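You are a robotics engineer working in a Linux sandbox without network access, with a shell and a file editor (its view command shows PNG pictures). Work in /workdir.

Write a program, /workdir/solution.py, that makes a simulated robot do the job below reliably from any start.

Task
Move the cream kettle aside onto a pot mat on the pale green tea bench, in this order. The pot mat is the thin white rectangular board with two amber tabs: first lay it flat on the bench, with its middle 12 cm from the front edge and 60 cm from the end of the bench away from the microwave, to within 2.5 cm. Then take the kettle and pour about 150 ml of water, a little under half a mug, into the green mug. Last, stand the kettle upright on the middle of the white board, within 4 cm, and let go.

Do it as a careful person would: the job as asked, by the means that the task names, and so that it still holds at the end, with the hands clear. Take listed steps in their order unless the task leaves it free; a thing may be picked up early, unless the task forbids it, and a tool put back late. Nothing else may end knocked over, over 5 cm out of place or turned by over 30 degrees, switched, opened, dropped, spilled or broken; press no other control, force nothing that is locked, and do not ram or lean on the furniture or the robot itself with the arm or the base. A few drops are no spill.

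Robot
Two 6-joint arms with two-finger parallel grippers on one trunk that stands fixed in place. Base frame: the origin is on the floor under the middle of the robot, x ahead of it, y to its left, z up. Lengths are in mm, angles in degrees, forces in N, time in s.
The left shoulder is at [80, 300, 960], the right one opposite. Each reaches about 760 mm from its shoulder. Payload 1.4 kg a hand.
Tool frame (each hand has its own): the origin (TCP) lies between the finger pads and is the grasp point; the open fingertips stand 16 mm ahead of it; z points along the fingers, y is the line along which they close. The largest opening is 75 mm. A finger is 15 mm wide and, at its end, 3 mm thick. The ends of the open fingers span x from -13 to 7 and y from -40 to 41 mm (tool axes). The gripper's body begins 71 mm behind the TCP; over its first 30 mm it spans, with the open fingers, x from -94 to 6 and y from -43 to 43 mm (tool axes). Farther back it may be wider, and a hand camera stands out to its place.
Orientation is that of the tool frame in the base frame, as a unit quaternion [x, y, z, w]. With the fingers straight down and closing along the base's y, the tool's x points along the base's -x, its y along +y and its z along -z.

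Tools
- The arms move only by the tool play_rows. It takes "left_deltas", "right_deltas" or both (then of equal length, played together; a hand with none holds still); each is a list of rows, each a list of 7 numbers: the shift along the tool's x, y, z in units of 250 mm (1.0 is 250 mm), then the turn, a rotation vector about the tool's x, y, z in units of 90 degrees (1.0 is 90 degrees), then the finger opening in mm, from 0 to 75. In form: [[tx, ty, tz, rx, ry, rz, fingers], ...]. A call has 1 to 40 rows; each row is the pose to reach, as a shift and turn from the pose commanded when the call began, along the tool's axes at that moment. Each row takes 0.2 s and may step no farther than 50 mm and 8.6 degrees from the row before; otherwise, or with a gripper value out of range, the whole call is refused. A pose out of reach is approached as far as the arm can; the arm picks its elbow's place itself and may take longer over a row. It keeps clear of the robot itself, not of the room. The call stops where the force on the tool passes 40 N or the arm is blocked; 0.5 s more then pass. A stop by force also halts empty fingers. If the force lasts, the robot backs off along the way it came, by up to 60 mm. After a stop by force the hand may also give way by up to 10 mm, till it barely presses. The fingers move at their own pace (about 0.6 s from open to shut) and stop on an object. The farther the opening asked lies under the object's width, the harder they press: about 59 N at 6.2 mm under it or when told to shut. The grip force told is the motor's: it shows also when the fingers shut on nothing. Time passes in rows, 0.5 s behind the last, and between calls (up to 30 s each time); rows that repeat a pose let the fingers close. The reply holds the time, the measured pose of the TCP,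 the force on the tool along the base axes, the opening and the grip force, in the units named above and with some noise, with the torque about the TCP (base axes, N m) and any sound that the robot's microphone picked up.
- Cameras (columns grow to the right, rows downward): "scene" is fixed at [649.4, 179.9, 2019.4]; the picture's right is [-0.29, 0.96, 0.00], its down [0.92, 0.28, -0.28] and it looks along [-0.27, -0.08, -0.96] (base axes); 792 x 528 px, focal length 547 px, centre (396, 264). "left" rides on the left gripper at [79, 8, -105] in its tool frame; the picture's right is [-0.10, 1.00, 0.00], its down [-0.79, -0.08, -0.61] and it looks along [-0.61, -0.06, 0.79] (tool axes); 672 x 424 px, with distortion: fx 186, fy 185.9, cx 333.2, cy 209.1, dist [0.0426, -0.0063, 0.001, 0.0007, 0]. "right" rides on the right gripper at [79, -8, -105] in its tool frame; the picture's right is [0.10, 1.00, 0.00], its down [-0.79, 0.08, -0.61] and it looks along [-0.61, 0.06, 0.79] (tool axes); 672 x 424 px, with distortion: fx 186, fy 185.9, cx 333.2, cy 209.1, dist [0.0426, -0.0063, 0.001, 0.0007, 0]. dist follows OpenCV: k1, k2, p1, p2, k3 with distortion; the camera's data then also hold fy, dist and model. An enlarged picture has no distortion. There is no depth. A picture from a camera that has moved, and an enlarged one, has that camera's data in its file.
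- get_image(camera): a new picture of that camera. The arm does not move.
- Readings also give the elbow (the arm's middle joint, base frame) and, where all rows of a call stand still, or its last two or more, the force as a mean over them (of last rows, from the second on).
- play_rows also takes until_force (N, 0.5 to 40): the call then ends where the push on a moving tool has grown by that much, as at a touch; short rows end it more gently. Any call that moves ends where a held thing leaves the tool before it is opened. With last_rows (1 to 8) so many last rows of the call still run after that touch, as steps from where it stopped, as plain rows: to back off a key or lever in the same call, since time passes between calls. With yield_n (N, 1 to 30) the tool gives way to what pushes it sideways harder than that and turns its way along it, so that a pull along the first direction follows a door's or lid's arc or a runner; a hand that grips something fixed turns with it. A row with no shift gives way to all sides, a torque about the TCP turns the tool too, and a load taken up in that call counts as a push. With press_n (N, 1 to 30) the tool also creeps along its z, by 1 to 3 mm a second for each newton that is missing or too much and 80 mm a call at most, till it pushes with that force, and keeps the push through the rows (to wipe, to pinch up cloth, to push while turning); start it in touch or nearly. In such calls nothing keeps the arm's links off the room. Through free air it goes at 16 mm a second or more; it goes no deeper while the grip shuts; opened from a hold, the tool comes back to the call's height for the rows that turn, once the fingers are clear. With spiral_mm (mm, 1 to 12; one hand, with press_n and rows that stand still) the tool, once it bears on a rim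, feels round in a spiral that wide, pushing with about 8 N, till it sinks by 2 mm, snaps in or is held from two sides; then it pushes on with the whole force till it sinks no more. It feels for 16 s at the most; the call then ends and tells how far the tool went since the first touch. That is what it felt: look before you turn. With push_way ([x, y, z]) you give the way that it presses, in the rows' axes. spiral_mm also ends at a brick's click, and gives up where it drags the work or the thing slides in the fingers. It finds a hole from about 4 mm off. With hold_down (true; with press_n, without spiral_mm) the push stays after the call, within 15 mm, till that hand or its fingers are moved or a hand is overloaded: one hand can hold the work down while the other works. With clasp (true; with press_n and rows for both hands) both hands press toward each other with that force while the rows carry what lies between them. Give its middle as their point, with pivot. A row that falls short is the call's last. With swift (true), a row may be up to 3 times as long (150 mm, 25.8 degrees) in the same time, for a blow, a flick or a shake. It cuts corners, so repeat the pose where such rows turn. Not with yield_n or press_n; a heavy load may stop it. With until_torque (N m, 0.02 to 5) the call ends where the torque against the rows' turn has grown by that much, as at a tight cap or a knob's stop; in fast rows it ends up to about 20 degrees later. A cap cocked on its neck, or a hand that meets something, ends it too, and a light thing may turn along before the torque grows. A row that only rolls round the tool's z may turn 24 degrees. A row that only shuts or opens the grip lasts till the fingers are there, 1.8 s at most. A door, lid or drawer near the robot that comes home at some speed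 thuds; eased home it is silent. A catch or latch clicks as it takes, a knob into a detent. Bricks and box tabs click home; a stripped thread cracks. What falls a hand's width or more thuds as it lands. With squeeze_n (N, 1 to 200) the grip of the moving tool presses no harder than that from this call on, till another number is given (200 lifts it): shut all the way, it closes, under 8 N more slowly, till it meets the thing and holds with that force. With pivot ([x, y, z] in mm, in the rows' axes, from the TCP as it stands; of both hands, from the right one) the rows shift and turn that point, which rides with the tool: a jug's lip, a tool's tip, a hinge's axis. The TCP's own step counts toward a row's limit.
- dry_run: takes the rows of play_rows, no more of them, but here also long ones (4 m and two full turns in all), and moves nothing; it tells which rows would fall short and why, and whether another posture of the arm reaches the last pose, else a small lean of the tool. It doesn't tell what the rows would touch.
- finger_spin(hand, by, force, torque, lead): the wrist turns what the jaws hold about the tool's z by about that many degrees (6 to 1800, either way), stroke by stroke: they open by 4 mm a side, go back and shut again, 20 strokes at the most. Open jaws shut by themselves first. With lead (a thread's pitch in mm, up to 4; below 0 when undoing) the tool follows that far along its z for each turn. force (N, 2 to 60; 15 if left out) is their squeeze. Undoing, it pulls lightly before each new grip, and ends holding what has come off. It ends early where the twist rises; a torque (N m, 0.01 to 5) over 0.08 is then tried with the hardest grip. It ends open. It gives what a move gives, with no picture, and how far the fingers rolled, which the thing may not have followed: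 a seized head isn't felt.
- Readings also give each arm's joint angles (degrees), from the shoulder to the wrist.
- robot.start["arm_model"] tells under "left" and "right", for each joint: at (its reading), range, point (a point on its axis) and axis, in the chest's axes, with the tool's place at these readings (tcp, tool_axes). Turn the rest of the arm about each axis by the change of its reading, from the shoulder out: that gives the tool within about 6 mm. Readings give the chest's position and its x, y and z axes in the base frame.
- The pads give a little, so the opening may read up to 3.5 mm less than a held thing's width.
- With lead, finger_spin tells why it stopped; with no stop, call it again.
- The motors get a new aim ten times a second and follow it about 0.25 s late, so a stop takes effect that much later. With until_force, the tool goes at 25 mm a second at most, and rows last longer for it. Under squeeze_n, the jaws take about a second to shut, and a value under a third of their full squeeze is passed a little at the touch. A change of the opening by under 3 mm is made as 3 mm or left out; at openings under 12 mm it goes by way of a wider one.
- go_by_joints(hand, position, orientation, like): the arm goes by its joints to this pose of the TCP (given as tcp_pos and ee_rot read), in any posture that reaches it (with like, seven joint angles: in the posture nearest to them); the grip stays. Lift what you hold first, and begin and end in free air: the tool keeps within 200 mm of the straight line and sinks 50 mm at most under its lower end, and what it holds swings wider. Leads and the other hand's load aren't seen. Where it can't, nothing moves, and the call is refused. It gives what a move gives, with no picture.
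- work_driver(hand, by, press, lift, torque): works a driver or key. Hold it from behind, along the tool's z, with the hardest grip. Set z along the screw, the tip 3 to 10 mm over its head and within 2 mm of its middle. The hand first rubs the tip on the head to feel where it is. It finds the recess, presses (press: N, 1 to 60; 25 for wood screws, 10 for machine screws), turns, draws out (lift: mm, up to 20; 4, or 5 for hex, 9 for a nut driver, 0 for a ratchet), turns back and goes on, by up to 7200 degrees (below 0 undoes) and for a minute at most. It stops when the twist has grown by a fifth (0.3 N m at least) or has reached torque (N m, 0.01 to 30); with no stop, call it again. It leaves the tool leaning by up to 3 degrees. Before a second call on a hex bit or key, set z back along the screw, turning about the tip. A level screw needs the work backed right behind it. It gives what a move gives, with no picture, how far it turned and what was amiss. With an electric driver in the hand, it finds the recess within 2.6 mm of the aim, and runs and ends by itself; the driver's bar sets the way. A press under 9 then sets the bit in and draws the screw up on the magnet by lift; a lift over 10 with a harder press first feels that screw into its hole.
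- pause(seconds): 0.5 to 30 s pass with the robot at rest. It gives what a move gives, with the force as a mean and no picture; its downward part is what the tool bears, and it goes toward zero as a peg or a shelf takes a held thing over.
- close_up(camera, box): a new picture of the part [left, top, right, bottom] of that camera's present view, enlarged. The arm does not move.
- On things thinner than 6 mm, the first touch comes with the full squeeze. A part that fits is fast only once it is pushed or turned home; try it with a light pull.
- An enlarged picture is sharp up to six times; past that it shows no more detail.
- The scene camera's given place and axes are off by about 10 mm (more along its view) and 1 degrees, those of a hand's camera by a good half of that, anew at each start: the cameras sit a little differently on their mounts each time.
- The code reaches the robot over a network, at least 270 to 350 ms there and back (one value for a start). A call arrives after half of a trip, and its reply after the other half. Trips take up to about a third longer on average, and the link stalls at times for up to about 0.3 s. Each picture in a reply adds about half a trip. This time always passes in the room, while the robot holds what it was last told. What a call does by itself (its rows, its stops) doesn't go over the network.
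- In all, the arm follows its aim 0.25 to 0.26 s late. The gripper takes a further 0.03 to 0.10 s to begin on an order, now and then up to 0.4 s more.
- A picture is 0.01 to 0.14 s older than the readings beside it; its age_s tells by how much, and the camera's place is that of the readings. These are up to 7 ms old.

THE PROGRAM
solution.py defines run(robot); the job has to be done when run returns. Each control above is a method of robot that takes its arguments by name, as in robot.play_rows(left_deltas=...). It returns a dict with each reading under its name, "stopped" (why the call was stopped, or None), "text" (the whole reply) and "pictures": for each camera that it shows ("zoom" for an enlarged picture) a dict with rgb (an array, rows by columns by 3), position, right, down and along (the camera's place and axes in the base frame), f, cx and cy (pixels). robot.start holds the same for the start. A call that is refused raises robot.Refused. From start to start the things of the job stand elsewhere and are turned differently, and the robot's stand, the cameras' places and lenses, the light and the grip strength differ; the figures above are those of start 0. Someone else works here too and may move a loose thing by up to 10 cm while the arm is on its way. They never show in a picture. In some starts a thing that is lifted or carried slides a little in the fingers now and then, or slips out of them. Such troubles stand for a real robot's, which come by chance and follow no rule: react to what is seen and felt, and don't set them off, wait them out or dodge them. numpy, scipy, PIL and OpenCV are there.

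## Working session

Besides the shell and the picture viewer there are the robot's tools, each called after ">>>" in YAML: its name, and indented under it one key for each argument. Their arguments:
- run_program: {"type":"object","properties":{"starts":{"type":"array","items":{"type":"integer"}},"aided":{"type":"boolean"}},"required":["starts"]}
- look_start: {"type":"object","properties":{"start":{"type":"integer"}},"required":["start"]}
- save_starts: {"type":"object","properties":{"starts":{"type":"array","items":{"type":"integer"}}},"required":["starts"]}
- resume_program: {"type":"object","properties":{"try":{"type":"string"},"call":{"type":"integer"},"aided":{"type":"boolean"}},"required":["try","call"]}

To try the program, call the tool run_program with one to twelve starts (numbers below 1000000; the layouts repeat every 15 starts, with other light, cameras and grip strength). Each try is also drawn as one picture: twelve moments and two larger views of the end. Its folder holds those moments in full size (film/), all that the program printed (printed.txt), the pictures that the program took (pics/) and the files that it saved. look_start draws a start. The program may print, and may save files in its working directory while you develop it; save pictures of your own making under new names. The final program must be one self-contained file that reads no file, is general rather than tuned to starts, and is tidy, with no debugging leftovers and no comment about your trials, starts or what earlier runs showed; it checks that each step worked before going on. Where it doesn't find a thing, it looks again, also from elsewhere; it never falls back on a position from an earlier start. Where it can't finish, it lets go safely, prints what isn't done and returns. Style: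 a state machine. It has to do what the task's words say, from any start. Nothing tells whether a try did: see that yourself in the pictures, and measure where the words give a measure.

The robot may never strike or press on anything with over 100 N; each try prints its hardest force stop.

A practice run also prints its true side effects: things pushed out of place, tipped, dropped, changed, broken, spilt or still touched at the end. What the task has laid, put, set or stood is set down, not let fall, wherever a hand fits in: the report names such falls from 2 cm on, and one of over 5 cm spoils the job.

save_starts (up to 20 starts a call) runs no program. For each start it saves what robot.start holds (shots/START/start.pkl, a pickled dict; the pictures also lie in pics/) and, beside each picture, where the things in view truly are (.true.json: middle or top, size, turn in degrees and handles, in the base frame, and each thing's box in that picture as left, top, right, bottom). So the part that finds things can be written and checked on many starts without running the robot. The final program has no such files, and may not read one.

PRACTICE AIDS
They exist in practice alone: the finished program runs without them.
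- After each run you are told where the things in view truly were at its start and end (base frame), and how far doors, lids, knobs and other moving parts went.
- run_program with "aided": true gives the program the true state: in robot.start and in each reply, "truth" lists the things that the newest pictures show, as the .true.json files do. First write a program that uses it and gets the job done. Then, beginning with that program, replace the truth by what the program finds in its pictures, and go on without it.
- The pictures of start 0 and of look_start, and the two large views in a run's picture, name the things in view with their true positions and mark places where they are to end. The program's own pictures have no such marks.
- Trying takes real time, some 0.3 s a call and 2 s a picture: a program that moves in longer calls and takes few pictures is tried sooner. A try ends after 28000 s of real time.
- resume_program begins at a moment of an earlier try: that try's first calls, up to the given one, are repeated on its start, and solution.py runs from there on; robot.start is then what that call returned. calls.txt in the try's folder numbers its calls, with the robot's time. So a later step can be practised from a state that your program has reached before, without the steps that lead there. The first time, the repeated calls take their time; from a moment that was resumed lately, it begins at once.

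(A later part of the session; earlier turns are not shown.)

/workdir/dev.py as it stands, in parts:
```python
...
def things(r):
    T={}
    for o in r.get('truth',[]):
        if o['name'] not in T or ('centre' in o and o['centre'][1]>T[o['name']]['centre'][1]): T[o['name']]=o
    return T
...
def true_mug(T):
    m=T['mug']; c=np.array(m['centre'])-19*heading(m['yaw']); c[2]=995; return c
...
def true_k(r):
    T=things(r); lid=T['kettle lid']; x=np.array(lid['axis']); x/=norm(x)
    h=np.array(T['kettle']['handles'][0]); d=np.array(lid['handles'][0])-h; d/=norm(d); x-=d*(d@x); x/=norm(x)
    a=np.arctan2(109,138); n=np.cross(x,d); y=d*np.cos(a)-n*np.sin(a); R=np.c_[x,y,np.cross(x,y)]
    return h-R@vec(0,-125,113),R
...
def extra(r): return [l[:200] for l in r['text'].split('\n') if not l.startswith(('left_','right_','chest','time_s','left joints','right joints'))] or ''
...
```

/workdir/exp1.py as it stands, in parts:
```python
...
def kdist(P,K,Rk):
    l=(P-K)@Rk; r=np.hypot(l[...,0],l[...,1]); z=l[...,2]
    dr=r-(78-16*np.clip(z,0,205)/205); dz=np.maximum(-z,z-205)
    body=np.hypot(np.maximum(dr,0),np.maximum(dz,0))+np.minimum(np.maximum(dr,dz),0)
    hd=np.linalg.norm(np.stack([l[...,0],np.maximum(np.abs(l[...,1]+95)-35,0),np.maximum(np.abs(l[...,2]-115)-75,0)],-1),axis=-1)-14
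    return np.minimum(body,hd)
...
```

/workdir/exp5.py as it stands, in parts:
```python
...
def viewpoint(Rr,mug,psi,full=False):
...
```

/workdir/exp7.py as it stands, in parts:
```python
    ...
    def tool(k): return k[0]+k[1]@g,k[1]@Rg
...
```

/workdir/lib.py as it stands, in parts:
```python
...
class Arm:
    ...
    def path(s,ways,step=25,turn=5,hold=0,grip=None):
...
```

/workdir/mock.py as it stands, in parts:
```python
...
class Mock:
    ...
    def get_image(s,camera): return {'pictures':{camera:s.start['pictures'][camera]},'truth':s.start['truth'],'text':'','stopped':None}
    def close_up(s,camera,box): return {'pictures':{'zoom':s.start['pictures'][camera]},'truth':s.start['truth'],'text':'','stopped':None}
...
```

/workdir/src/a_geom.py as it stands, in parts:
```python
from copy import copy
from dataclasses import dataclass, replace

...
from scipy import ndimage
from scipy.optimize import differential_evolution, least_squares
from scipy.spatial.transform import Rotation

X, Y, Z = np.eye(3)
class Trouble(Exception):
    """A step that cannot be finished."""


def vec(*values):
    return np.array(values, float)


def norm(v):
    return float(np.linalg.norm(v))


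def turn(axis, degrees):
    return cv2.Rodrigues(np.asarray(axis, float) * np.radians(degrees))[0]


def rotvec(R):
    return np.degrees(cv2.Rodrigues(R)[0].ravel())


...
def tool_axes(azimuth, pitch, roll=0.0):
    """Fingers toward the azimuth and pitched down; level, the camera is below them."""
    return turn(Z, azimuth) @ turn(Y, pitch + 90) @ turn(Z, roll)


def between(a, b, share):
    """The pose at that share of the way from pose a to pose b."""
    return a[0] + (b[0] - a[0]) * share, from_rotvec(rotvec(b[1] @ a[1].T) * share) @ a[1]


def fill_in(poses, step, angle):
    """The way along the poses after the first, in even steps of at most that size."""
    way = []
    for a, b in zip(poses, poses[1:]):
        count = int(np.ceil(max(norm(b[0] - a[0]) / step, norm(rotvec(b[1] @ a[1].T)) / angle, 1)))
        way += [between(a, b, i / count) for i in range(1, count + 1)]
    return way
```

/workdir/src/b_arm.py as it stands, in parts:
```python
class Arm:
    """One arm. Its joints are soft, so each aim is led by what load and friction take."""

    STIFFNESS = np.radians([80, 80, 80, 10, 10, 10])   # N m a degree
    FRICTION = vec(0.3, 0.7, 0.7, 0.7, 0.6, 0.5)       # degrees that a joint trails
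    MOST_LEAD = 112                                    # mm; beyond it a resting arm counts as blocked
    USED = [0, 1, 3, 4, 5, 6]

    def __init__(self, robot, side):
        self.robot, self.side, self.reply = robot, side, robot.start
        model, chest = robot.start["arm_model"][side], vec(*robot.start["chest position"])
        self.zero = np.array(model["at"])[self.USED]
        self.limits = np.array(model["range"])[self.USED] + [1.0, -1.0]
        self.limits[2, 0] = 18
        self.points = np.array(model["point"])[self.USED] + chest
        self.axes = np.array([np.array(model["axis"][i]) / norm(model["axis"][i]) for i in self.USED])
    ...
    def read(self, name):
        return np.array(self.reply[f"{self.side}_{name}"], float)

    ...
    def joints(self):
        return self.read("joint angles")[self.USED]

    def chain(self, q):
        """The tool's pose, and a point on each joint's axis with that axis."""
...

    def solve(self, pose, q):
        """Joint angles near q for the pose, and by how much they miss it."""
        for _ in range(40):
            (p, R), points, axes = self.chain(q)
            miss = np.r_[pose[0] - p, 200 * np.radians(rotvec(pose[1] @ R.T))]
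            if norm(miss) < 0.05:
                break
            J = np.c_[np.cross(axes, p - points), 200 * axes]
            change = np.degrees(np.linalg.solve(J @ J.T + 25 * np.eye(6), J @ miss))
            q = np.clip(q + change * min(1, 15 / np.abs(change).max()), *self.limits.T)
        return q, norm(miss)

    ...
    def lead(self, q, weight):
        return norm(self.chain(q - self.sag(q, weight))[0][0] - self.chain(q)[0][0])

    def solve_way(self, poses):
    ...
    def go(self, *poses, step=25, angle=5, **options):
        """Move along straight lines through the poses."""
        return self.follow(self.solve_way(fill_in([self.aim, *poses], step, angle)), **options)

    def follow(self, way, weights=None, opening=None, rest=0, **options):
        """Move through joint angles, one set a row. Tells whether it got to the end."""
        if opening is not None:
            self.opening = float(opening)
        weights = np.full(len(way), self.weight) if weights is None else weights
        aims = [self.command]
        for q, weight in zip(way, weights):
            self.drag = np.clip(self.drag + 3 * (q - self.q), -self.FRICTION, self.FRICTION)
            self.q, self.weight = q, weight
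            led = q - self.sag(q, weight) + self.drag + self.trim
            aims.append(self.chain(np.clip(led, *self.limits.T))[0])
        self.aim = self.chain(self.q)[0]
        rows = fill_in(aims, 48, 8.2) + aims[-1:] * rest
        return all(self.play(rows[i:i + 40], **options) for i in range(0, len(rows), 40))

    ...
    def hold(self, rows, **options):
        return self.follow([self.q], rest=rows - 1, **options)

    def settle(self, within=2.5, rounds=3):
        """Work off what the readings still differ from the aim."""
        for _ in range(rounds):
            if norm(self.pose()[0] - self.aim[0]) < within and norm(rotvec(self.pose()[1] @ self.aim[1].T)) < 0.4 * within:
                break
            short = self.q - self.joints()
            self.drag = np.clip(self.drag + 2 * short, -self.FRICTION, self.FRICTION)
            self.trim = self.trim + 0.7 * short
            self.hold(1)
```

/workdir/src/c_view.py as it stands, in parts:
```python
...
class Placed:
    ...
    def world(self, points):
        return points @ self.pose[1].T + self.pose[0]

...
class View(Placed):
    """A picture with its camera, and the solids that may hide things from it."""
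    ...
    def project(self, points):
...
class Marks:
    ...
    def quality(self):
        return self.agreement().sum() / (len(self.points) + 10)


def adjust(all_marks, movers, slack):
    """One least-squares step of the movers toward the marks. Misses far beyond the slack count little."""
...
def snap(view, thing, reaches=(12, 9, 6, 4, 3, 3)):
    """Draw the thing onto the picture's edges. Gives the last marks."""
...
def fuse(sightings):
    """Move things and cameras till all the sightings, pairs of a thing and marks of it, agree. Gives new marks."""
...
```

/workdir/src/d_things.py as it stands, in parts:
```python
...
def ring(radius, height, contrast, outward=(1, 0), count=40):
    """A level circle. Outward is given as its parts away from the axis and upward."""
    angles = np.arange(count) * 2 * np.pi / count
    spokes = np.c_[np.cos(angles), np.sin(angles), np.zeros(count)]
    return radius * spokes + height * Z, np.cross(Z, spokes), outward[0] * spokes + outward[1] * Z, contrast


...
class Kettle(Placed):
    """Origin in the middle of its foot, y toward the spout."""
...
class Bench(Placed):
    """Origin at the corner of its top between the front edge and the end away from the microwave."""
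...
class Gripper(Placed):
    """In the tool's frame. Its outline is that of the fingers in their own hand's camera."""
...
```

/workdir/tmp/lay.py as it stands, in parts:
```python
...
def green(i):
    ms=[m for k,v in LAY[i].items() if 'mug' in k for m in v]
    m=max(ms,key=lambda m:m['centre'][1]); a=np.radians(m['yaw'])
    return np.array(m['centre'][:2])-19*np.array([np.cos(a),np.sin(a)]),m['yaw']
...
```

```bash
cd /workdir && python3 - <<'E'
import re
p='src/a_geom.py'; s=open(p).read()
s=s.replace('''from copy import copy
''','''from collections import Counter
from copy import copy
''').replace("from scipy.optimize import differential_evolution, least_squares\n","from scipy.optimize import differential_evolution\nfrom scipy.spatial.distance import cdist\n")
s=s.replace('''    """A step that cannot be finished."""
''','''    """A step that cannot be finished."""


class Lost(Trouble):
    """The kettle has left the fingers."""
''')
s=s.replace('''def between(a, b, share):''','''def yaw(R):
    return np.degrees(np.arctan2(R[1, 0] - R[0, 1], R[0, 0] + R[1, 1]))


def tilt(R):
    return np.degrees(np.arccos(np.clip(R[2, 2], -1, 1)))


def upright(place, degrees=0.0):
    return np.array(place, float), turn(Z, degrees)


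def join(a, b):
    """Pose b, given in the frame of pose a. A pose is a place and a matrix of axes."""
    return a[0] + a[1] @ b[0], a[1] @ b[1]


def undo(a):
    return -a[1].T @ a[0], a[1].T


def moved(a, shift):
    return a[0] + shift, a[1]


def apart(a, b):
    """The distance and the angle between two poses."""
    return norm(b[0] - a[0]), norm(rotvec(b[1] @ a[1].T))


def between(a, b, share):''')
s=s.replace('''        count = int(np.ceil(max(norm(b[0] - a[0]) / step, norm(rotvec(b[1] @ a[1].T)) / angle, 1)))
''','''        count = int(np.ceil(max(*np.divide(apart(a, b), (step, angle)), 1)))
''')
open(p,'w').write(s)

p='src/b_arm.py'; s=open(p).read()
s=s.replace('''    MOST_LEAD = 112                                    # mm; beyond it a resting arm counts as blocked
    USED = [0, 1, 3, 4, 5, 6]
''','''    USED = [0, 1, 3, 4, 5, 6]                          # the readings that belong to real joints
    HAND = vec([0, 0, -25], [-55, 0, -100], [55, 0, -105])
''')
s=s.replace('''    def solve(self, pose, q):''','''    def balls(self, q):
        """The middles of balls of 50 mm radius that fill the arm and its hand."""
        (p, R), points, _ = self.chain(q)
        return np.vstack([np.linspace(points[1], points[2], 4), np.linspace(points[2], points[3], 4), points[4:], p + self.HAND @ R.T])

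    def solve(self, pose, q):''')
s=s.replace('''    def follow(self, way,''','''    def swing(self, *targets, **options):
        """Move joint by joint through these sets of joint angles."""
        way = [self.q]
        for q in targets:
            way += list(np.linspace(way[-1], q, int(np.ceil(np.abs(q - way[-1]).max() / 6)) + 1)[1:])
        return len(way) == 1 or self.follow(way[1:], **options)

    def follow(self, way,''')
s=s.replace('''            if norm(self.pose()[0] - self.aim[0]) < within and norm(rotvec(self.pose()[1] @ self.aim[1].T)) < 0.4 * within:
''','''            distance, angle = apart(self.pose(), self.aim)
            if distance < within and angle < 0.4 * within:
''')
open(p,'w').write(s)

p='src/c_view.py'; s=open(p).read()
s+='''

def find_in_all(views, thing, spread, turns=(0,)):
    """Marks of the thing from each view that shows it. The first find narrows the search."""
    found = []
    for view in views:
        marks = find(view, thing, spread, turns, step=6)
        if marks:
            found.append(marks)
            thing, spread, turns = marks.thing, np.minimum(spread, 60), (0,) if len(turns) == 1 else (-5, 0, 5)
    return found


def level(thing, height):
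    """The same thing standing level at that height, free to slide and turn."""
    return type(thing)(upright((*thing.pose[0][:2], height), yaw(thing.pose[1])), (60, 60, 0, 0, 0, 10))
'''
open(p,'w').write(s)
E
cat > src/e_eyes.py <<'E'
class Eyes:
    """The three cameras. Each hand's camera is set right by the look of its own fingers."""

    DOUBT = {"scene": (10, 1), "left": (6, 3), "right": (6, 3)}

    def __init__(self, robot, arms):
        self.robot, self.arms = robot, arms
        self.mounts = {"scene": upright((0, 0, 0))}
        for arm, gripper in zip(arms, self.grippers()):
            view = View(robot.start["pictures"][arm.side], (5, 0.6))
            for reach in (8, 6, 4, 3, 3):
                marks = view.marks(gripper, reach)
                for _ in range(2):
                    adjust([marks], [view], slack=reach)
            self.mounts[arm.side] = join(undo(view.guess), view.pose)
        self.frames = {"scene": self.view("scene", robot.start["pictures"]["scene"])}

    def grippers(self):
        return [Gripper(arm.pose(), arm.read("finger_gap")) for arm in self.arms]

    def view(self, camera, picture):
        view = View(picture, self.DOUBT[camera], self.grippers())
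        view.pose = view.guess = join(view.pose, self.mounts[camera])
        return view

    def learn(self, camera, view):
        """Keep the correction that fitting has made to this view."""
        self.mounts[camera] = join(self.mounts[camera], join(undo(view.guess), view.pose))

    def look(self, camera):
        self.frames[camera] = self.view(camera, self.robot.get_image(camera=camera)["pictures"][camera])
        return self.frames[camera]

    def zoom(self, camera, middles, radius):
        """An enlarged view of balls round these points. The camera has not moved since its last look."""
        frame = self.frames[camera]
        pixels = frame.project(np.reshape(middles, (-1, 1, 3)) + radius * np.r_[frame.pose[1].T, -frame.pose[1].T]).reshape(-1, 2)
        low, high = np.clip([pixels.min(axis=0), pixels.max(axis=0)], 0, frame.size)
        size = frame.size * np.clip(np.max((high - low) / frame.size), 1 / 6, 1)
        corner = np.clip((low + high - size) / 2, 0, frame.size - size)
        box = np.r_[corner, corner + size].astype(int).tolist()
        return self.view(camera, self.robot.close_up(camera=camera, box=box)["pictures"]["zoom"])


class Load:
    """The kettle in a hand: how it sits there, and how far the hand truly lies off its readings."""

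    def __init__(self, arm, seen):
        self.arm, self.seat = arm, join(undo(arm.pose()), seen)
        self.offset, self.skew = np.zeros(3), np.eye(3)
        standing = turn(Z, yaw(seen[1]))
        self.correct((arm.pose()[0] + standing @ seen[1].T @ (seen[0] - arm.pose()[0]), standing))
        arm.load_at = self.seat[0] + self.seat[1] @ Kettle.HEAVY

    def kettle_at(self, tool):
        return join((tool[0] + self.offset, tool[1] @ self.skew), self.seat)

    def tool_for(self, kettle):
        place, axes = join(kettle, undo(self.seat))
        return place - self.offset, axes @ self.skew.T

    def correct(self, seen):
        place, axes = join(seen, undo(self.seat))
        self.offset, self.skew = place - self.arm.pose()[0], self.arm.pose()[1].T @ axes

    def pose(self):
        return self.kettle_at(self.arm.pose())

    def aim(self):
        return self.kettle_at(self.arm.aim)
E
cat > src/f_job.py <<'E'
TOP = 900.0                                            # height of the bench
MAT_GOAL = vec(120, 600, 0)                            # in the bench's frame
FULL_WEIGHT, WATER_WEIGHT = 13.5, 1.5
WANTED_LEVEL = Mug.FLOOR + 150e3 / (np.pi * (Mug.BORE + 0.4) ** 2)
LEVEL_PER_DEGREE = 6.0                                 # the rise in the mug for each further degree of tilt
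OPENING = 52
HOLD_AXES = tool_axes(-4, 2, -4)                       # of the tool on the handle, in the kettle's frame

# Joint angles of the right arm: out of the way, and looking down on the bench.
AWAY = vec(-20, -11, 94, 79, 100, -50)
LOOKOUTS = vec([54, -11, 94, 79, 131, -110], [46, -11, 90, 79, 131, -100], [54, -11, 90, 79, 112, -110])

# Stances of the kettle at the mug: its tilt, and how far the lip is held back, aside and up.
WAITING = vec(52, 20, 80, 5)
ARRIVING = vec(52, 40, 60, 60)


def stance_pose(mug, bearing, stance):
    """The kettle's pose at the mug, with the lip as low as the rim and the bench allow."""
    angle, back, aside, up = stance
    height = max(Mug.LINING[1] + 22, 28 + Kettle.LIP[2] * np.cos(np.radians(angle))) + up
    axes = turn(Z, bearing) @ turn(X, -angle)
    return mug + turn(Z, bearing) @ vec(-aside, -back, height) - axes @ Kettle.LIP, axes


def hand_pose(kettle, back=0.0, aside=0.0, up=0.0):
    """The tool's pose at the handle: held back from it, and aside toward the kettle's body."""
    return join(kettle, (Kettle.GRIP + (19 - back) * HOLD_AXES[:, 2] + vec(0, aside, up), HOLD_AXES))


def kettle_balls(pose):
    return pose[0] + vec(*[[x, y, z] for x, y in ((30, 0), (-30, 0), (0, 30), (0, -30)) for z in (35, 100, 170)]) @ pose[1].T


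class Job:
    """The state machine. Each state is a method that gives the next state."""

    MOST_VISITS = {"survey": 9, "approach": 5, "line_up": 5, "aim": 40, "gauge": 30, "pour": 18, "hover": 6, "check": 4}

    def __init__(self, robot):
        self.robot = robot
        self.left, self.right = Arm(robot, "left"), Arm(robot, "right")
        self.eyes = Eyes(robot, (self.left, self.right))
        self.visits = Counter()
        self.goal = self.mat = self.kettle = self.mug = self.load = None
        self.bearing = self.peak = self.level = 0.0
        self.viewpoint = None
        self.to_do = ["lay the mat", "pour the water", "stand the kettle on the mat"]

    def run(self):
        state = self.survey
        while state:
            name = state.__name__
            self.visits[name] += 1
            try:
                if self.visits[name] > self.MOST_VISITS.get(name, 9):
                    raise Trouble("it was tried too often")
                state = state()
            except Lost:
                state = self.recover
            except (Trouble, self.robot.Refused) as trouble:
                print(f"Step '{name}' failed: {trouble}.")
                state = None if name == "give_up" else self.give_up
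        print("Not done: " + "; ".join(self.to_do) + "." if self.to_do else "All done.")

    def mark(self, step, done):
        self.to_do = [other for other in self.to_do if other != step] + [step] * (not done)

    # The mat

    def survey(self):
        """Measure where the mat lies on the bench."""
        for lookout in LOOKOUTS:
            self.turn_right_arm(lookout)
            scene, hand = self.eyes.look("scene"), self.eyes.look("right")
            sought = Mat(upright((480, -120, TOP)), (20, 20, 15, 3, 3, 5))
            mat_marks = find_in_all((scene, hand), sought, (200, 360, 0), range(-90, 90, 10))
            if not mat_marks or mat_marks[-1].view is not hand:
                continue
            self.mat = level(mat_marks[0].thing, TOP)
            sightings = [(self.mat, marks) for marks in fuse([(self.mat, marks) for marks in mat_marks])]
            edges = find(hand, Bench(upright((350, -600, TOP)), (20, 20, 3, 1, 1, 3)), (120, 280, 0), range(-4, 5), step=6)
            if edges:
                break
        else:
            raise Trouble("the mat and the bench's end were not seen together")
        bench = level(edges.thing, TOP)
        sightings = [(marks.thing, marks) for marks in fuse(sightings + [(bench, edges)])]
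        fuse(sightings + [(bench, snap(scene, copy(bench), (8, 5, 3)))])
        self.eyes.learn("scene", scene)
        self.goal = bench.world(MAT_GOAL)
        laid = norm(self.goal - self.mat.pose[0]) < 9 + 1.5 * self.visits["slide_mat"]
        self.mark("lay the mat", laid)
        if not laid:
            return self.slide_mat
        self.turn_right_arm(AWAY)
        return self.hover if self.load else self.find_kettle

    def slide_mat(self):
        """Put the shut fingers on the mat and slide it to its place."""
        arm, axes = self.right, tool_axes(20, 60)
        arm.load_at = 16 * Z

        def tip(place, height):
            return vec(*place[:2], TOP + Mat.THICK + height) - axes @ arm.load_at, axes

        shift = self.goal - self.mat.pose[0]
        start = self.mat.pose[0] - X * np.clip(self.mat.pose[0][0] - self.goal[0] + 80, -20, 15)
        arm.swing(arm.solve(tip((min(start[0], 400), start[1]), 170), AWAY)[0])
        arm.go(tip(start, 70))
        if find(self.eyes.look("right"), Mat(self.mat.pose, (15, 15, 10, 3, 3, 4)), (25, 25, 0), (-5, 0, 5)):
            down = arm.solve_way(fill_in([arm.aim, tip(start, 30)], 20, 5) + fill_in([tip(start, 30), tip(start, 0)], 10, 5))
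            arm.follow(down + down[-1:] * 3, weights=np.r_[np.zeros(len(down)), -2, -4, -6])
            end = arm.pose()[0] + shift
            corner = start + (shift * X if shift[0] < 0 else shift * Y)
            arm.go(tip(corner, 0), tip(start + shift, 0), step=14)
            for _ in range(3):
                short = (end - arm.pose()[0]) * (1 - Z)
                if norm(short) < 4:
                    break
                arm.go(moved(arm.aim, short), step=6)
            arm.follow([arm.joints()] * 3, weights=(-4, -2, 0))
        arm.go(tip(arm.aim[0], 50), tip((min(arm.aim[0][0], 400), arm.aim[0][1]), 170), step=20)
        return self.survey

    def turn_right_arm(self, q):
        """Bring the right arm to these joint angles. It takes and leaves the viewpoint's shape well out to the right."""
        way = [q]
        if q is self.viewpoint:
            way.insert(0, np.r_[-10, q[1:]])
        elif self.viewpoint is not None:
            way, self.viewpoint = [np.r_[-10, self.viewpoint[1:]], AWAY, q], None
        elif not self.right.opening == 0:
            way.insert(0, AWAY)
        if not self.right.swing(*way, opening=0):
            raise Trouble("the right arm was stopped")

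    # Taking the kettle

    def hunt(self, thing, spread, turns=(0,)):
        """Seek a thing with the scene camera, then with the hands' cameras from several places."""
        for camera, q in (("scene", AWAY), ("left", AWAY), *(("right", q) for q in LOOKOUTS), ("scene", AWAY)):
            self.turn_right_arm(q)
            marks = find(self.eyes.look(camera), thing, spread, turns, step=6)
            if marks:
                self.turn_right_arm(AWAY)
                return marks.thing
        raise Trouble(f"the {type(thing).__name__.lower()} was not found")

    def find_kettle(self):
        sought = Kettle(upright((580, 120, TOP + 10)), (20, 20, 10, 1, 1, 5))
        seen = self.hunt(sought, (200, 280, 0), range(-60, 61, 10))
        self.kettle = upright(seen.pose[0], yaw(seen.pose[1]))
        far = hand_pose(self.kettle, 200, 25, 20)
        way = []
        if self.left.aim[1][2, 2] < -0.7:
            way = [(vec(330, 260, 1080), tool_axes(-10, 65)), (vec(420, far[0][1] + 70, 1130), tool_axes(-20, 30))]
        self.move(*way, far, opening=OPENING)
        return self.approach if self.mug is not None else self.find_mug

    def find_mug(self):
        seen = self.hunt(Mug(upright((480, 280, TOP)), (20, 20, 8, 1, 1, 0)), (200, 280, 0))
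        self.mug = level(seen, TOP).pose[0]
        return self.approach

    def move(self, *poses, **options):
        if not self.left.go(*poses, **options):
            raise Trouble("the left arm was stopped")

    def see_kettle(self, spread):
        """Bring the kettle's pose up to date with the left hand's camera. Tells whether it was there."""
        marks = find(self.eyes.look("left"), Kettle(self.kettle, (15, 15, 15, 3, 3, 3)), (spread, spread, spread / 2))
        if marks:
            self.kettle = marks.thing.pose
        return marks is not None

    def approach(self):
        """Bring the fingers round the handle in stages, with a look after each."""
        for spread, back, aside in ((40, 110, 15), (15, 50, 10), (10, 0, 6)):
            if not self.see_kettle(spread):
                self.move(hand_pose(self.kettle, 200, 25, 20))
                return self.find_kettle
            self.move(hand_pose(self.kettle, back, aside), step=14)
            self.left.settle(within=3 + back / 25)
        return self.grip

    def grip(self):
        """Shut the fingers, and see that they hold the handle."""
        self.left.hold(5, opening=0)
        if not 15 < self.left.read("finger_gap") < 28 or not self.see_kettle(10):
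            self.let_go()
            return self.find_kettle
        self.load = Load(self.left, self.kettle)
        return self.lift

    def carry(self, poses, weights=None, **options):
        """Move the kettle through these poses, one a row."""
        arm = self.left
        arrived = arm.follow(arm.solve_way([self.load.tool_for(pose) for pose in poses]), weights, **options)
        if arm.read("finger_gap") < 12 or "left the tool" in (arm.reply["stopped"] or ""):
            raise Lost
        if not arrived:
            raise Trouble("the left arm was stopped with the kettle")

    def carry_to(self, *poses):
        self.carry(fill_in([self.load.aim(), *poses], 16, 3))

    def lift(self):
        """Take up the weight, lift the kettle straight off, and bring it on without a halt where the arm sags most."""
        start = self.load.pose()
        poured = "pour the water" not in self.to_do
        self.choose_bearing()
        end = self.hover_pose() if poured else self.at_mug(ARRIVING)
        clear = moved(start, vec(-55, 10, 130))
        middle = between(clear, end, 0.5)
        middle[0][2] = TOP + 165
        way = fill_in([start, moved(start, 40 * Z)], 5, 5)
        way += fill_in([way[-1], moved(start, 68 * Z), moved(start, vec(-12, 4, 90)), clear], 15, 5)
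        way += [between(a, b, share) for a, b in ((clear, middle), (middle, end)) for share in np.arange(1, 12) / 11]
        self.carry([start] * 3, (2, 4.5, 7))
        self.carry(way, np.minimum(FULL_WEIGHT - WATER_WEIGHT * poured, 9 + 1.5 * np.arange(len(way))))
        return self.hover if poured else self.line_up

    # Pouring

    def at_mug(self, stance):
        return stance_pose(self.mug, self.bearing, stance)

    def joints_at_mug(self, stance):
        q = vec(0, -20, 120, 0, 40, 60)
        return self.left.solve(self.load.tool_for(self.at_mug(stance)), q)[0]

    def choose_bearing(self):
        """Pour toward the bearing at which the wrist is nearly straight, where the load bends it least."""
        for self.bearing in range(-20, -90, -2):
            if self.joints_at_mug((80, 5, 0, 0))[4] < 24:
                break

    def choose_viewpoint(self):
        """Joint angles of the right arm from which its camera sees into the mug, clear of the kettle and the left arm."""
        stances = ARRIVING, WAITING, (62, 5, 0, 0), (92, 5, 0, 0)
        obstacles = np.vstack([part for stance in stances
                               for part in (kettle_balls(self.at_mug(stance)), self.left.balls(self.joints_at_mug(stance)))])
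        sights = np.r_[[self.mug + 65 * Z], kettle_balls(self.at_mug(WAITING))[[1, 2, 8]]]
        on_hand = join(undo(self.right.pose()), self.eyes.look("right").pose)

        def cost(q):
            balls, camera = self.right.balls(q), join(self.right.chain(q)[0], on_hand)
            rays = (sights - camera[0]) @ camera[1]
            u, v = rays[:, :2].T / np.maximum(rays[:, 2], 1)
            unseen = np.maximum(0, np.abs(u) - (1.25, 1.4, 1.4, 1.4)) + np.maximum(0, np.abs(v) - 0.8)
            behind_fingers = np.clip(np.minimum(np.minimum(0.35 + 0.85 * v, 0.75) - np.abs(u - 0.05), v + 0.2), 0, 1)
            x, y, z = turn(Z, -self.bearing) @ (camera[0] - self.mug - Mug.LINING[1] * Z)
            steep, aside = np.degrees([np.arctan2(z, np.hypot(x, y)), np.arctan2(x, -y)])
            too_near = max(0, 150 - cdist(balls, obstacles).min()) + max(0, TOP + 270 - balls[4:, 2].min())
            return too_near + 60 * np.sum(unseen + behind_fingers) - min(steep, 58) - 0.25 * min(aside, 80) + 0.01 * norm((x, y, z))

        bounds = (10, 90), (0, 100), (20, 120), (-80, 80), (15, 165), (-110, 110)
        return differential_evolution(cost, bounds, popsize=10, maxiter=60, seed=self.visits["line_up"], polish=False).x

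    def line_up(self):
        """Hold the kettle high beside the mug, and bring the right hand's camera over them."""
        self.turn_right_arm(AWAY)
        self.choose_bearing()
        self.carry_to(moved(self.load.aim(), Z * (self.at_mug(ARRIVING)[0][2] - self.load.aim()[0][2])), self.at_mug(ARRIVING))
        self.left.settle(within=6)
        self.viewpoint = self.choose_viewpoint()
        self.turn_right_arm(self.viewpoint)
        self.eyes.look("right")
        return self.aim

    def see_load(self, views, others=()):
        """Correct the held kettle's pose by these views, jointly with sightings of other things in them."""
        kettle = Kettle(self.load.pose(), (20, 20, 20, 4, 4, 4))
        kettle_marks = find_in_all(views, kettle, (36, 36, 24))
        if kettle_marks:
            fuse([(kettle, marks) for marks in kettle_marks] + list(others))
            self.load.correct(kettle.pose)
        return kettle_marks

    def aim(self):
        """See the kettle and the mug together, and bring the kettle to wait beside the mug."""
        before = self.load.pose()
        middles = self.mug + 30 * Z, before[0] + before[1] @ Kettle.MIDDLE
        views = [self.eyes.zoom(camera, middles, 140) for camera in ("scene", "right")]
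        for view in views:
            view.screens.append(Kettle(before, np.zeros(6)))
        sought = Mug(upright(self.mug), (20, 20, 12, 2, 2, 0))
        mug_marks = find_in_all(views, sought, (120, 120, 0))
        if not mug_marks:
            return self.line_up
        for view in views:
            view.screens.pop()
        mug = level(mug_marks[0].thing, TOP)
        kettle_marks = self.see_load(views, [(mug, marks) for marks in mug_marks])
        strayed, self.mug = norm(mug.pose[0] - self.mug), mug.pose[0]
        if self.peak:
            self.peak += tilt(self.load.pose()[1]) - tilt(before[1])
        if strayed > 40 or not {marks.view for marks in mug_marks} & {marks.view for marks in kettle_marks}:
            return self.line_up
        distance, angle = apart(self.load.aim(), self.at_mug(WAITING))
        if distance > 15 or angle > 5:
            self.carry_to(self.at_mug(WAITING))
            return self.aim
        return self.gauge

    def gauge(self):
        """Read the level in the mug."""
        lines = []
        for camera in ("right", "scene"):
            view = self.eyes.zoom(camera, self.mug + 60 * Z, 75)
            view.screens.append(Kettle(self.load.pose(), np.zeros(6)))
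            marks = find(view, Mug(upright(self.mug), (25, 25, 25, 3, 3, 0)), (40, 40, 0))
            steps = water_line(view, marks.thing) if marks else np.full(len(Mug.LEVELS), np.nan)
            if np.isfinite(steps[np.abs(Mug.LEVELS - WANTED_LEVEL + 3) < 12]).all():
                lines.append(Mug.LEVELS[np.nanargmax(steps)] if np.nanmax(steps) > 0.04 else 0.0)
                if lines[-1]:
                    break
        if not lines or max(lines) < self.level - 5:
            return self.line_up
        self.level = max(lines)
        if self.level < WANTED_LEVEL - 2.5:
            return self.pour
        self.mark("pour the water", True)
        return self.bring_back

    def pour(self):
        """Tip the kettle over the mug for a moment, a little farther than the last time."""
        self.peak = self.peak + np.clip(0.85 * (WANTED_LEVEL - self.level) / LEVEL_PER_DEGREE - 0.15, 0, 3.5) if self.peak else 63.0
        if self.peak > 102:
            raise Trouble("no more water comes")
        angles = np.maximum(self.peak - vec(9, 9, 0, 0, 14, 14), WAITING[0])
        keys = np.array([WAITING, *[(angle, 5, 0, 0) for angle in angles], WAITING])
        rows = np.cumsum([0, 7, 1, 5, 8, 3, 1, 7])
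        stances = np.array([np.interp(np.arange(rows[-1] + 1), rows, column) for column in keys.T]).T
        self.carry([self.at_mug(stance) for stance in stances])
        return self.aim

    # Setting down

    def hover_pose(self):
        return upright(self.mat.pose[0] + vec(-4, 0, 50), -10)

    def bring_back(self):
        """Take the right arm away, and see that the mat is still in its place."""
        self.turn_right_arm(AWAY)
        return self.hover if self.see_mat(self.eyes.look("scene")) else self.survey

    def see_mat(self, view):
        marks = find(view, Mat(self.mat.pose, (15, 15, 0, 0, 0, 4)), (18, 18, 0), step=6)
        return marks if marks and norm(marks.thing.pose[0] - self.goal) < 22 else None

    def hover(self):
        """Hold the kettle upright just over the middle of the mat."""
        way = fill_in([self.load.aim(), self.hover_pose()], 16, 3)
        self.carry(way, np.linspace(self.left.weight, FULL_WEIGHT - WATER_WEIGHT, len(way)))
        view = self.eyes.zoom("scene", self.mat.pose[0] + 100 * Z, 190)
        kettle = Kettle(self.load.pose(), (20, 20, 10, 4, 4, 4))
        marks = find(view, kettle, (36, 36, 0), step=6)
        if marks:
            self.load.correct(marks.thing.pose)
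        distance, angle = apart(self.load.aim(), self.hover_pose())
        return self.hover if self.visits["hover"] % 3 and (distance > 18 or angle > 4) else self.set_down

    def set_down(self):
        """Lower the kettle, hand its weight over to the mat, and let go."""
        arm, hover = self.left, self.hover_pose()
        way = fill_in([self.load.aim(), moved(hover, -20 * Z)], 8, 2) + fill_in([moved(hover, -20 * Z), moved(hover, -50 * Z)], 5, 2)
        self.carry(way + way[-1:] * 12, np.r_[np.full(len(way), arm.weight), np.linspace(arm.weight, 0, 12)])
        if arm.pose()[0][2] < arm.aim[0][2] - 35:
            raise Trouble("nothing bears the kettle")
        self.let_go()
        return self.check

    def let_go(self):
        """Relax the arm where it is, open the fingers and draw them off the handle."""
        arm, self.load = self.left, None
        arm.trim = np.zeros(6)
        arm.follow([arm.joints()] * 3, np.zeros(3))
        place, axes = arm.pose()
        place = place + 5 * axes[:, 1]
        arm.go((place, axes), opening=OPENING, rest=4)
        self.move((place - 70 * axes[:, 2], axes), (place - 130 * axes[:, 2] + 40 * Z, axes), step=14)

    def check(self):
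        """See that the kettle stands upright on the middle of the mat."""
        seen = self.hunt(Kettle(upright(self.mat.pose[0] + Mat.THICK * Z, -10), (20, 20, 4, 2, 2, 5)), (120, 120, 0), range(-30, 31, 10))
        stood = norm((seen.pose[0] - self.mat.pose[0])[:2]) < 30 and tilt(seen.pose[1]) < 8
        self.mark("stand the kettle on the mat", stood and "pour the water" not in self.to_do)
        return self.find_kettle if self.to_do else None

    # Mishaps

    def recover(self):
        """The kettle has slipped out: back off and take it anew."""
        self.left.weight = 0.0
        self.let_go()
        return self.find_kettle

    def give_up(self):
        """Stand the kettle down if it is in the hand, and take the hands away."""
        self.turn_right_arm(AWAY)
        if self.load:
            self.carry_to(self.hover_pose())
            self.set_down()


def run(robot):
    Job(robot).run()
E
cat > dbg.py <<'E'
# development wrapper: logs each state with the truth beside it
import sys; sys.path.insert(0,'/workdir')
from dev import things,true_mug,true_k,extra,quiet_end
import pickle,time,traceback
np.set_printoptions(precision=1,suppress=True,linewidth=220)
LOG=[]; FINDS=[]
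class Spy:
    def __init__(s,r): s.r=r; s.start=r.start; s.Refused=r.Refused; s.truth=r.start.get('truth',[]); s.t=0; s.n=0; s.seen=set()
    def __getattr__(s,name):
        def call(**k):
            r=getattr(s.r,name)(**k); s.n+=1
            if r.get('truth'): s.truth=r['truth']
            s.t=r.get('time_s',s.t)
            e=[l for l in (extra(r) or []) if name=='play_rows' and not l.startswith('stops so far')]
            if e: print('   >>',s.n,s.t,e)
            return r
        return call
_find=find
def find(view,thing,*a,**k):
    q=type(thing).LEAST_QUALITY; thing.LEAST_QUALITY=-1; t=time.process_time()
    m=_find(view,thing,*a,**k); del thing.LEAST_QUALITY
    if m: del m.thing.LEAST_QUALITY
    ok=m is not None and m.quality()>q
    FINDS.append(f"{type(thing).__name__}@{getattr(view,'tag','')}:"+(f"{m.quality():.2f}/{len(m.points)}" if m else '--')+('' if ok else '!'))
    return m if ok else None
_view=Eyes.view
def view(self,camera,picture):
    v=_view(self,camera,picture); v.tag=f"{camera[0]}{getattr(self.robot,'n',0)}"; return v
Eyes.view=view
_wl=water_line
def water_line(v,m):
    w=_wl(v,m); ok=np.isfinite(w)
    FINDS.append(f"W {Mug.LEVELS[np.nanargmax(w)]}:{np.nanmax(w):.3f} seen {Mug.LEVELS[ok].min()}" if ok.any() else 'W blind'); return w
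def facts(j,name):
    T=things({'truth':j.robot.truth}); o=[]
    try:
        if name in('survey','slide_mat','check') and 'place mat blank' in T:
            m=T['place mat blank']; by=T['tea bench']['top'][1]
            o.append(f"mat true {(np.array(m['centre'])-[450,by-150,902])[:2]} yaw {m['yaw']}")
        if name=='survey': o.append(f"est {(j.mat.pose[0]-j.goal)[:2]}")
        if name=='check' and T: K,Rk=true_k({'truth':j.robot.truth}); o.append(f"kettle-mat {K-m['centre']} tilt {tilt(Rk):.1f}")
        if name in('find_mug','aim') and 'mug' in T: o.append(f"mug err {(j.mug-true_mug(T))[:2]}")
        if name in('find_kettle','approach','grip') and T:
            K,Rk=true_k({'truth':j.robot.truth}); o.append(f"K {K} est-true {j.kettle[0]-K} {rotvec(j.kettle[1]@Rk.T)} tcp-in-K {Rk.T@(j.left.pose()[0]-K)} gap {j.left.read('finger_gap')}")
        if j.load and name!='grip' and T:
            K,Rk=true_k({'truth':j.robot.truth}); P=j.load.pose()
            if name in('aim','pour','lift','line_up'):
                lip=lambda k,m: turn(Z,-j.bearing)@(k[0]+k[1]@Kettle.LIP-m)
                o.append(f"lip true {lip((K,Rk),true_mug(T))} est {lip(P,j.mug+95*Z)} tilt {tilt(Rk):.1f} rot err {Rk.T@rotvec(P[1]@Rk.T)}")
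            elif name!='gauge': o.append(f"K {K} tilt {tilt(Rk):.1f} est-true {P[0]-K} {rotvec(P[1]@Rk.T)}")
    except KeyError as e: o.append(f'no {e}')
    if j.load and name not in('aim','gauge'): o.append(f"trk {j.left.pose()[0]-j.left.aim[0]} lead {norm(j.left.pose()[0]-j.left.command[0]):.0f} gap {j.left.read('finger_gap')}")
    if name=='line_up': o.append(f'bearing {j.bearing} view {j.viewpoint}')
    if name=='gauge': o.append(f'level {j.level}')
    if name=='pour': o.append(f'peak {j.peak:.1f}')
    return ' '.join(o)
def wrap(name):
    f=getattr(Job,name)
    def g(self):
        try: return f(self)
        except Exception as e:
            if not isinstance(e,Trouble): traceback.print_exc(file=sys.stdout)
            raise
        finally:
            print(f"{self.robot.n} {self.robot.t} [{name}]",facts(self,name),*FINDS); FINDS.clear()
    g.__name__=name; setattr(Job,name,g)
for n in STATES: wrap(n)
def run(robot):
    j=Job(Spy(robot)); j.run()
    print('\n'*2+' '*1500)
    print('END',j.robot.t,'level',j.level,'peak',round(j.peak,1),'todo',j.to_do,{k:v for k,v in j.visits.items() if v>1})
E
cat > build.py <<'E'
import glob,sys,re
src='\n\n\n'.join(open(f).read().strip('\n') for f in sorted(glob.glob('/workdir/src/*.py')))+'\n'
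if 'dbg' in sys.argv:
    states=sorted(set(re.findall(r'self\.(\w+)(?![\w(.\[])',' '.join(l for l in open('/workdir/src/f_job.py') if re.match(r'\s*(return|state =) ',l))))&set(re.findall(r'def (\w+)\(self\):',open('/workdir/src/f_job.py').read())))
    src+=f'\nSTATES={states}\n'+open('/workdir/dbg.py').read(); print(states)
open('/workdir/solution.py','w').write(src)
E
python3 build.py dbg
```

```text
['aim', 'approach', 'bring_back', 'check', 'find_kettle', 'find_mug', 'gauge', 'give_up', 'grip', 'hover', 'lift', 'line_up', 'pour', 'recover', 'set_down', 'slide_mat', 'survey']
```

```bash
cd /workdir && export OMP_NUM_THREADS=1 && cat > tmp/t21.py <<'E'
import sys; sys.path.insert(0,'/workdir')
from dev import *
from mock import Mock
from tmp.lay import LAY,green
from exp1 import kdist
import time
from multiprocessing import Pool
def one(i):
    m=Mock(i); j=Job(m); by=LAY[i]['tea bench'][0]['top'][1]; out=[]
    j.mug=vec(*green(i)[0],900); j.mat=Mat(upright((450,by-150,900)),np.zeros(6)); j.goal=j.mat.pose[0]
    j.kettle=upright((688,by+18,916)); L=j.left
    j.move((vec(330,260,1080),tool_axes(-10,65)),(vec(420,by,1130),tool_axes(-20,30)),hand_pose(j.kettle,200,25,20),hand_pose(j.kettle),opening=0)
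    j.load=Load(L,j.kettle)
    rim=j.mug+ring(39,95,0)[0]
    f0=L.follow
    def follow(way,weights=None,**k):
        ks=[j.load.kettle_at(L.chain(q)[0]) for q in way]
        c=min(kdist(rim,*k).min() for k in ks)
        own=min((kdist(L.balls(q)[:7],*k)).min() for q,k in zip(way,ks))
        low=min((k[0]+ring(78,0,0)[0]@k[1].T)[:,2].min() for k in ks)
        n0=m.r['time_s']; r=f0(way,weights,**k)
        out.append(f"[{len(way)}r {m.r['time_s']-n0:.1f}s mug {c:.0f} own {own:.0f} low {low:.0f} lead {L.lead(L.q,L.weight):.0f} dq {np.abs(np.diff(way,axis=0)).max() if len(way)>1 else 0:.0f}]")
        return r
    L.follow=follow
    j.turn_right_arm(AWAY)
    m.start['pictures']['right']['position']=None
    mount=(vec(79,-8,-105),Rotation.from_matrix(np.c_[[.1,1,0],[-.79,.08,-.61],[-.61,.06,.79]]).as_matrix())
    class V: pass
    def look(c): v=V(); v.pose=join(j.right.pose(),mount); return v
    j.eyes.look=look
    try:
        j.lift(); t=time.time(); j.line_up(); t=time.time()-t
        c=join(j.right.pose(),mount)[0]-j.mug-95*Z; x,y,z=turn(Z,-j.bearing)@c
        out.append(f'b {j.bearing} {j.viewpoint.round()} el {np.degrees(np.arctan2(z,np.hypot(x,y))):.0f} off {np.degrees(np.arctan2(x,-y)):.0f} d {norm(c):.0f} t {t:.1f}\n   ')
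        j.carry_to(j.at_mug(WAITING)); j.pour(); j.peak=88; j.pour()
        j.carry_to(j.hover_pose())
    except Trouble as e: out.append(str(e))
    return f'{i} '+' '.join(out[1:])
for l in Pool(2).map(one,range(15)): print(l)
E
python3 tmp/t21.py
```

```text
0 [38r 8.5s mug 47 own 133 low 921 lead 36 dq 8] [2r 1.3s mug 107 own 133 low 988 lead 36 dq 0] b -40 [  43.   36.   33.   10.   27. -109.] el 57 off 48 d 494 t 1.0
    [4r 1.7s mug 63 own 103 low 933 lead 29 dq 12] [33r 7.5s mug 16 own 103 low 928 lead 29 dq 11] [33r 7.5s mug 26 own 103 low 932 lead 29 dq 6] [20r 4.9s mug 62 own 111 low 933 lead 84 dq 12]
1 [38r 8.5s mug 70 own 166 low 921 lead 40 dq 6] [2r 1.3s mug 107 own 166 low 988 lead 40 dq 0] b -32 [  51.   37.   34.    7.   45. -110.] el 51 off 30 d 505 t 0.8
    [4r 1.7s mug 63 own 142 low 933 lead 33 dq 7] [33r 7.5s mug 16 own 142 low 928 lead 33 dq 4] [33r 7.5s mug 26 own 142 low 932 lead 33 dq 6] [19r 4.7s mug 65 own 147 low 933 lead 85 dq 10]
2 [38r 8.5s mug 43 own 114 low 921 lead 29 dq 11] [2r 1.3s mug 107 own 114 low 988 lead 29 dq 0] b -40 [  46.   36.   38.   14.   28. -110.] el 57 off 56 d 432 t 0.8
    the left arm does not reach [ 223.  233. 1165.]
3 [38r 8.5s mug 29 own 158 low 921 lead 42 dq 9] [2r 1.3s mug 107 own 158 low 988 lead 42 dq 0] b -58 [  34.   36.   33.   25.   22. -108.] el 58 off 78 d 412 t 0.9
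    [4r 1.7s mug 63 own 131 low 933 lead 33 dq 6] [33r 7.5s mug 16 own 131 low 928 lead 33 dq 4] [33r 7.5s mug 26 own 131 low 932 lead 33 dq 6] [24r 5.7s mug 56 own 140 low 933 lead 87 dq 9]
4 [38r 8.5s mug 21 own 119 low 921 lead 34 dq 11] [2r 1.3s mug 107 own 119 low 988 lead 34 dq 0] b -62 [  38.   32.   30.   44.   31. -106.] el 59 off 92 d 403 t 1.0
    [4r 1.7s mug 63 own 85 low 933 lead 34 dq 32] [33r 7.5s mug 16 own 85 low 928 lead 34 dq 36] [33r 7.5s mug 26 own 85 low 932 lead 34 dq 29] [25r 6.1s mug 33 own 95 low 933 lead 87 dq 12]
5 [38r 8.5s mug 42 own 155 low 921 lead 41 dq 7] [2r 1.3s mug 107 own 155 low 988 lead 41 dq 0] b -48 [  38.   37.   41.    2.   18. -108.] el 57 off 59 d 439 t 0.9
    [4r 1.7s mug 63 own 128 low 933 lead 32 dq 7] [33r 7.5s mug 16 own 128 low 928 lead 32 dq 4] [33r 7.5s mug 26 own 128 low 932 lead 32 dq 6] [22r 5.3s mug 62 own 136 low 933 lead 84 dq 10]
6 [38r 8.5s mug 36 own 180 low 921 lead 46 dq 9] [2r 1.3s mug 107 own 180 low 988 lead 46 dq 0] b -56 [  35.   37.   29.   26.   31. -109.] el 58 off 66 d 441 t 0.9
    [4r 1.7s mug 63 own 157 low 933 lead 37 dq 5] [33r 7.5s mug 16 own 157 low 928 lead 37 dq 4] [33r 7.5s mug 26 own 155 low 932 lead 37 dq 6] [23r 5.5s mug 61 own 164 low 933 lead 87 dq 8]
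7 [38r 8.5s mug 27 own 118 low 921 lead 31 dq 9] [2r 1.3s mug 107 own 118 low 988 lead 31 dq 0] b -48 [  40.   36.   38.   17.   19. -109.] el 58 off 71 d 419 t 0.9
    the left arm does not reach [ 219.  212. 1165.]
8 [38r 8.5s mug 23 own 175 low 921 lead 45 dq 6] [2r 1.3s mug 107 own 175 low 988 lead 45 dq 0] b -64 [  31.   30.   38.   30.   29. -107.] el 58 off 81 d 416 t 0.9
    [4r 1.7s mug 63 own 151 low 933 lead 36 dq 5] [33r 7.5s mug 16 own 151 low 928 lead 36 dq 4] [33r 7.5s mug 26 own 151 low 932 lead 36 dq 6] [25r 5.9s mug 41 own 158 low 933 lead 84 dq 7]
9 [38r 8.5s mug 41 own 118 low 921 lead 33 dq 11] [2r 1.3s mug 107 own 118 low 988 lead 33 dq 0] b -50 [  39.   37.   31.   24.   21. -108.] el 58 off 74 d 428 t 0.8
    [4r 1.7s mug 63 own 86 low 934 lead 39 dq 48] [33r 7.7s mug 16 own 86 low 928 lead 39 dq 54] [33r 7.5s mug 26 own 86 low 932 lead 39 dq 47] [23r 5.7s mug 57 own 97 low 934 lead 87 dq 14]
10 [38r 8.5s mug 31 own 153 low 921 lead 40 dq 6] [2r 1.3s mug 107 own 153 low 988 lead 40 dq 0] b -48 [  40.   36.   34.   14.   27. -109.] el 58 off 57 d 455 t 1.0
    [4r 1.7s mug 63 own 126 low 933 lead 32 dq 7] [33r 7.5s mug 16 own 126 low 928 lead 32 dq 4] [33r 7.5s mug 26 own 126 low 932 lead 32 dq 6] [22r 5.3s mug 60 own 134 low 933 lead 84 dq 9]
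11 [38r 8.5s mug 20 own 139 low 921 lead 38 dq 10] [2r 1.3s mug 107 own 139 low 988 lead 38 dq 0] b -68 [  33.   28.   27.   60.   30. -109.] el 59 off 87 d 404 t 1.0
    [4r 1.7s mug 63 own 109 low 933 lead 30 dq 8] [33r 7.5s mug 16 own 109 low 928 lead 30 dq 6] [33r 7.5s mug 26 own 109 low 932 lead 30 dq 6] [26r 6.1s mug 24 own 119 low 933 lead 87 dq 8]
12 [38r 8.5s mug 20 own 139 low 921 lead 36 dq 10] [2r 1.3s mug 107 own 139 low 988 lead 36 dq 0] b -68 [  30.   19.   59.   18.   18. -108.] el 58 off 92 d 407 t 0.8
    [4r 1.7s mug 63 own 111 low 933 lead 30 dq 11] [33r 7.5s mug 16 own 111 low 928 lead 30 dq 10] [33r 7.5s mug 26 own 111 low 932 lead 30 dq 6] [26r 6.1s mug 27 own 120 low 933 lead 87 dq 8]
13 [38r 8.5s mug 25 own 153 low 921 lead 39 dq 10] [2r 1.3s mug 107 own 153 low 988 lead 39 dq 0] b -62 [  33.   35.   34.   27.   24. -106.] el 58 off 86 d 405 t 1.0
    [4r 1.7s mug 63 own 126 low 933 lead 31 dq 7] [33r 7.5s mug 16 own 126 low 928 lead 32 dq 5] [33r 7.5s mug 26 own 126 low 932 lead 31 dq 6] [25r 5.9s mug 48 own 135 low 933 lead 87 dq 8]
14 [38r 8.5s mug 44 own 168 low 921 lead 42 dq 6] [2r 1.3s mug 107 own 168 low 988 lead 42 dq 0] b -48 [  41.   36.   39.   10.   31. -110.] el 57 off 54 d 433 t 1.0
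    [4r 1.7s mug 63 own 143 low 933 lead 34 dq 6] [33r 7.5s mug 16 own 143 low 928 lead 34 dq 4] [33r 7.5s mug 26 own 143 low 932 lead 34 dq 6] [22r 5.3s mug 63 own 150 low 933 lead 84 dq 9]
```

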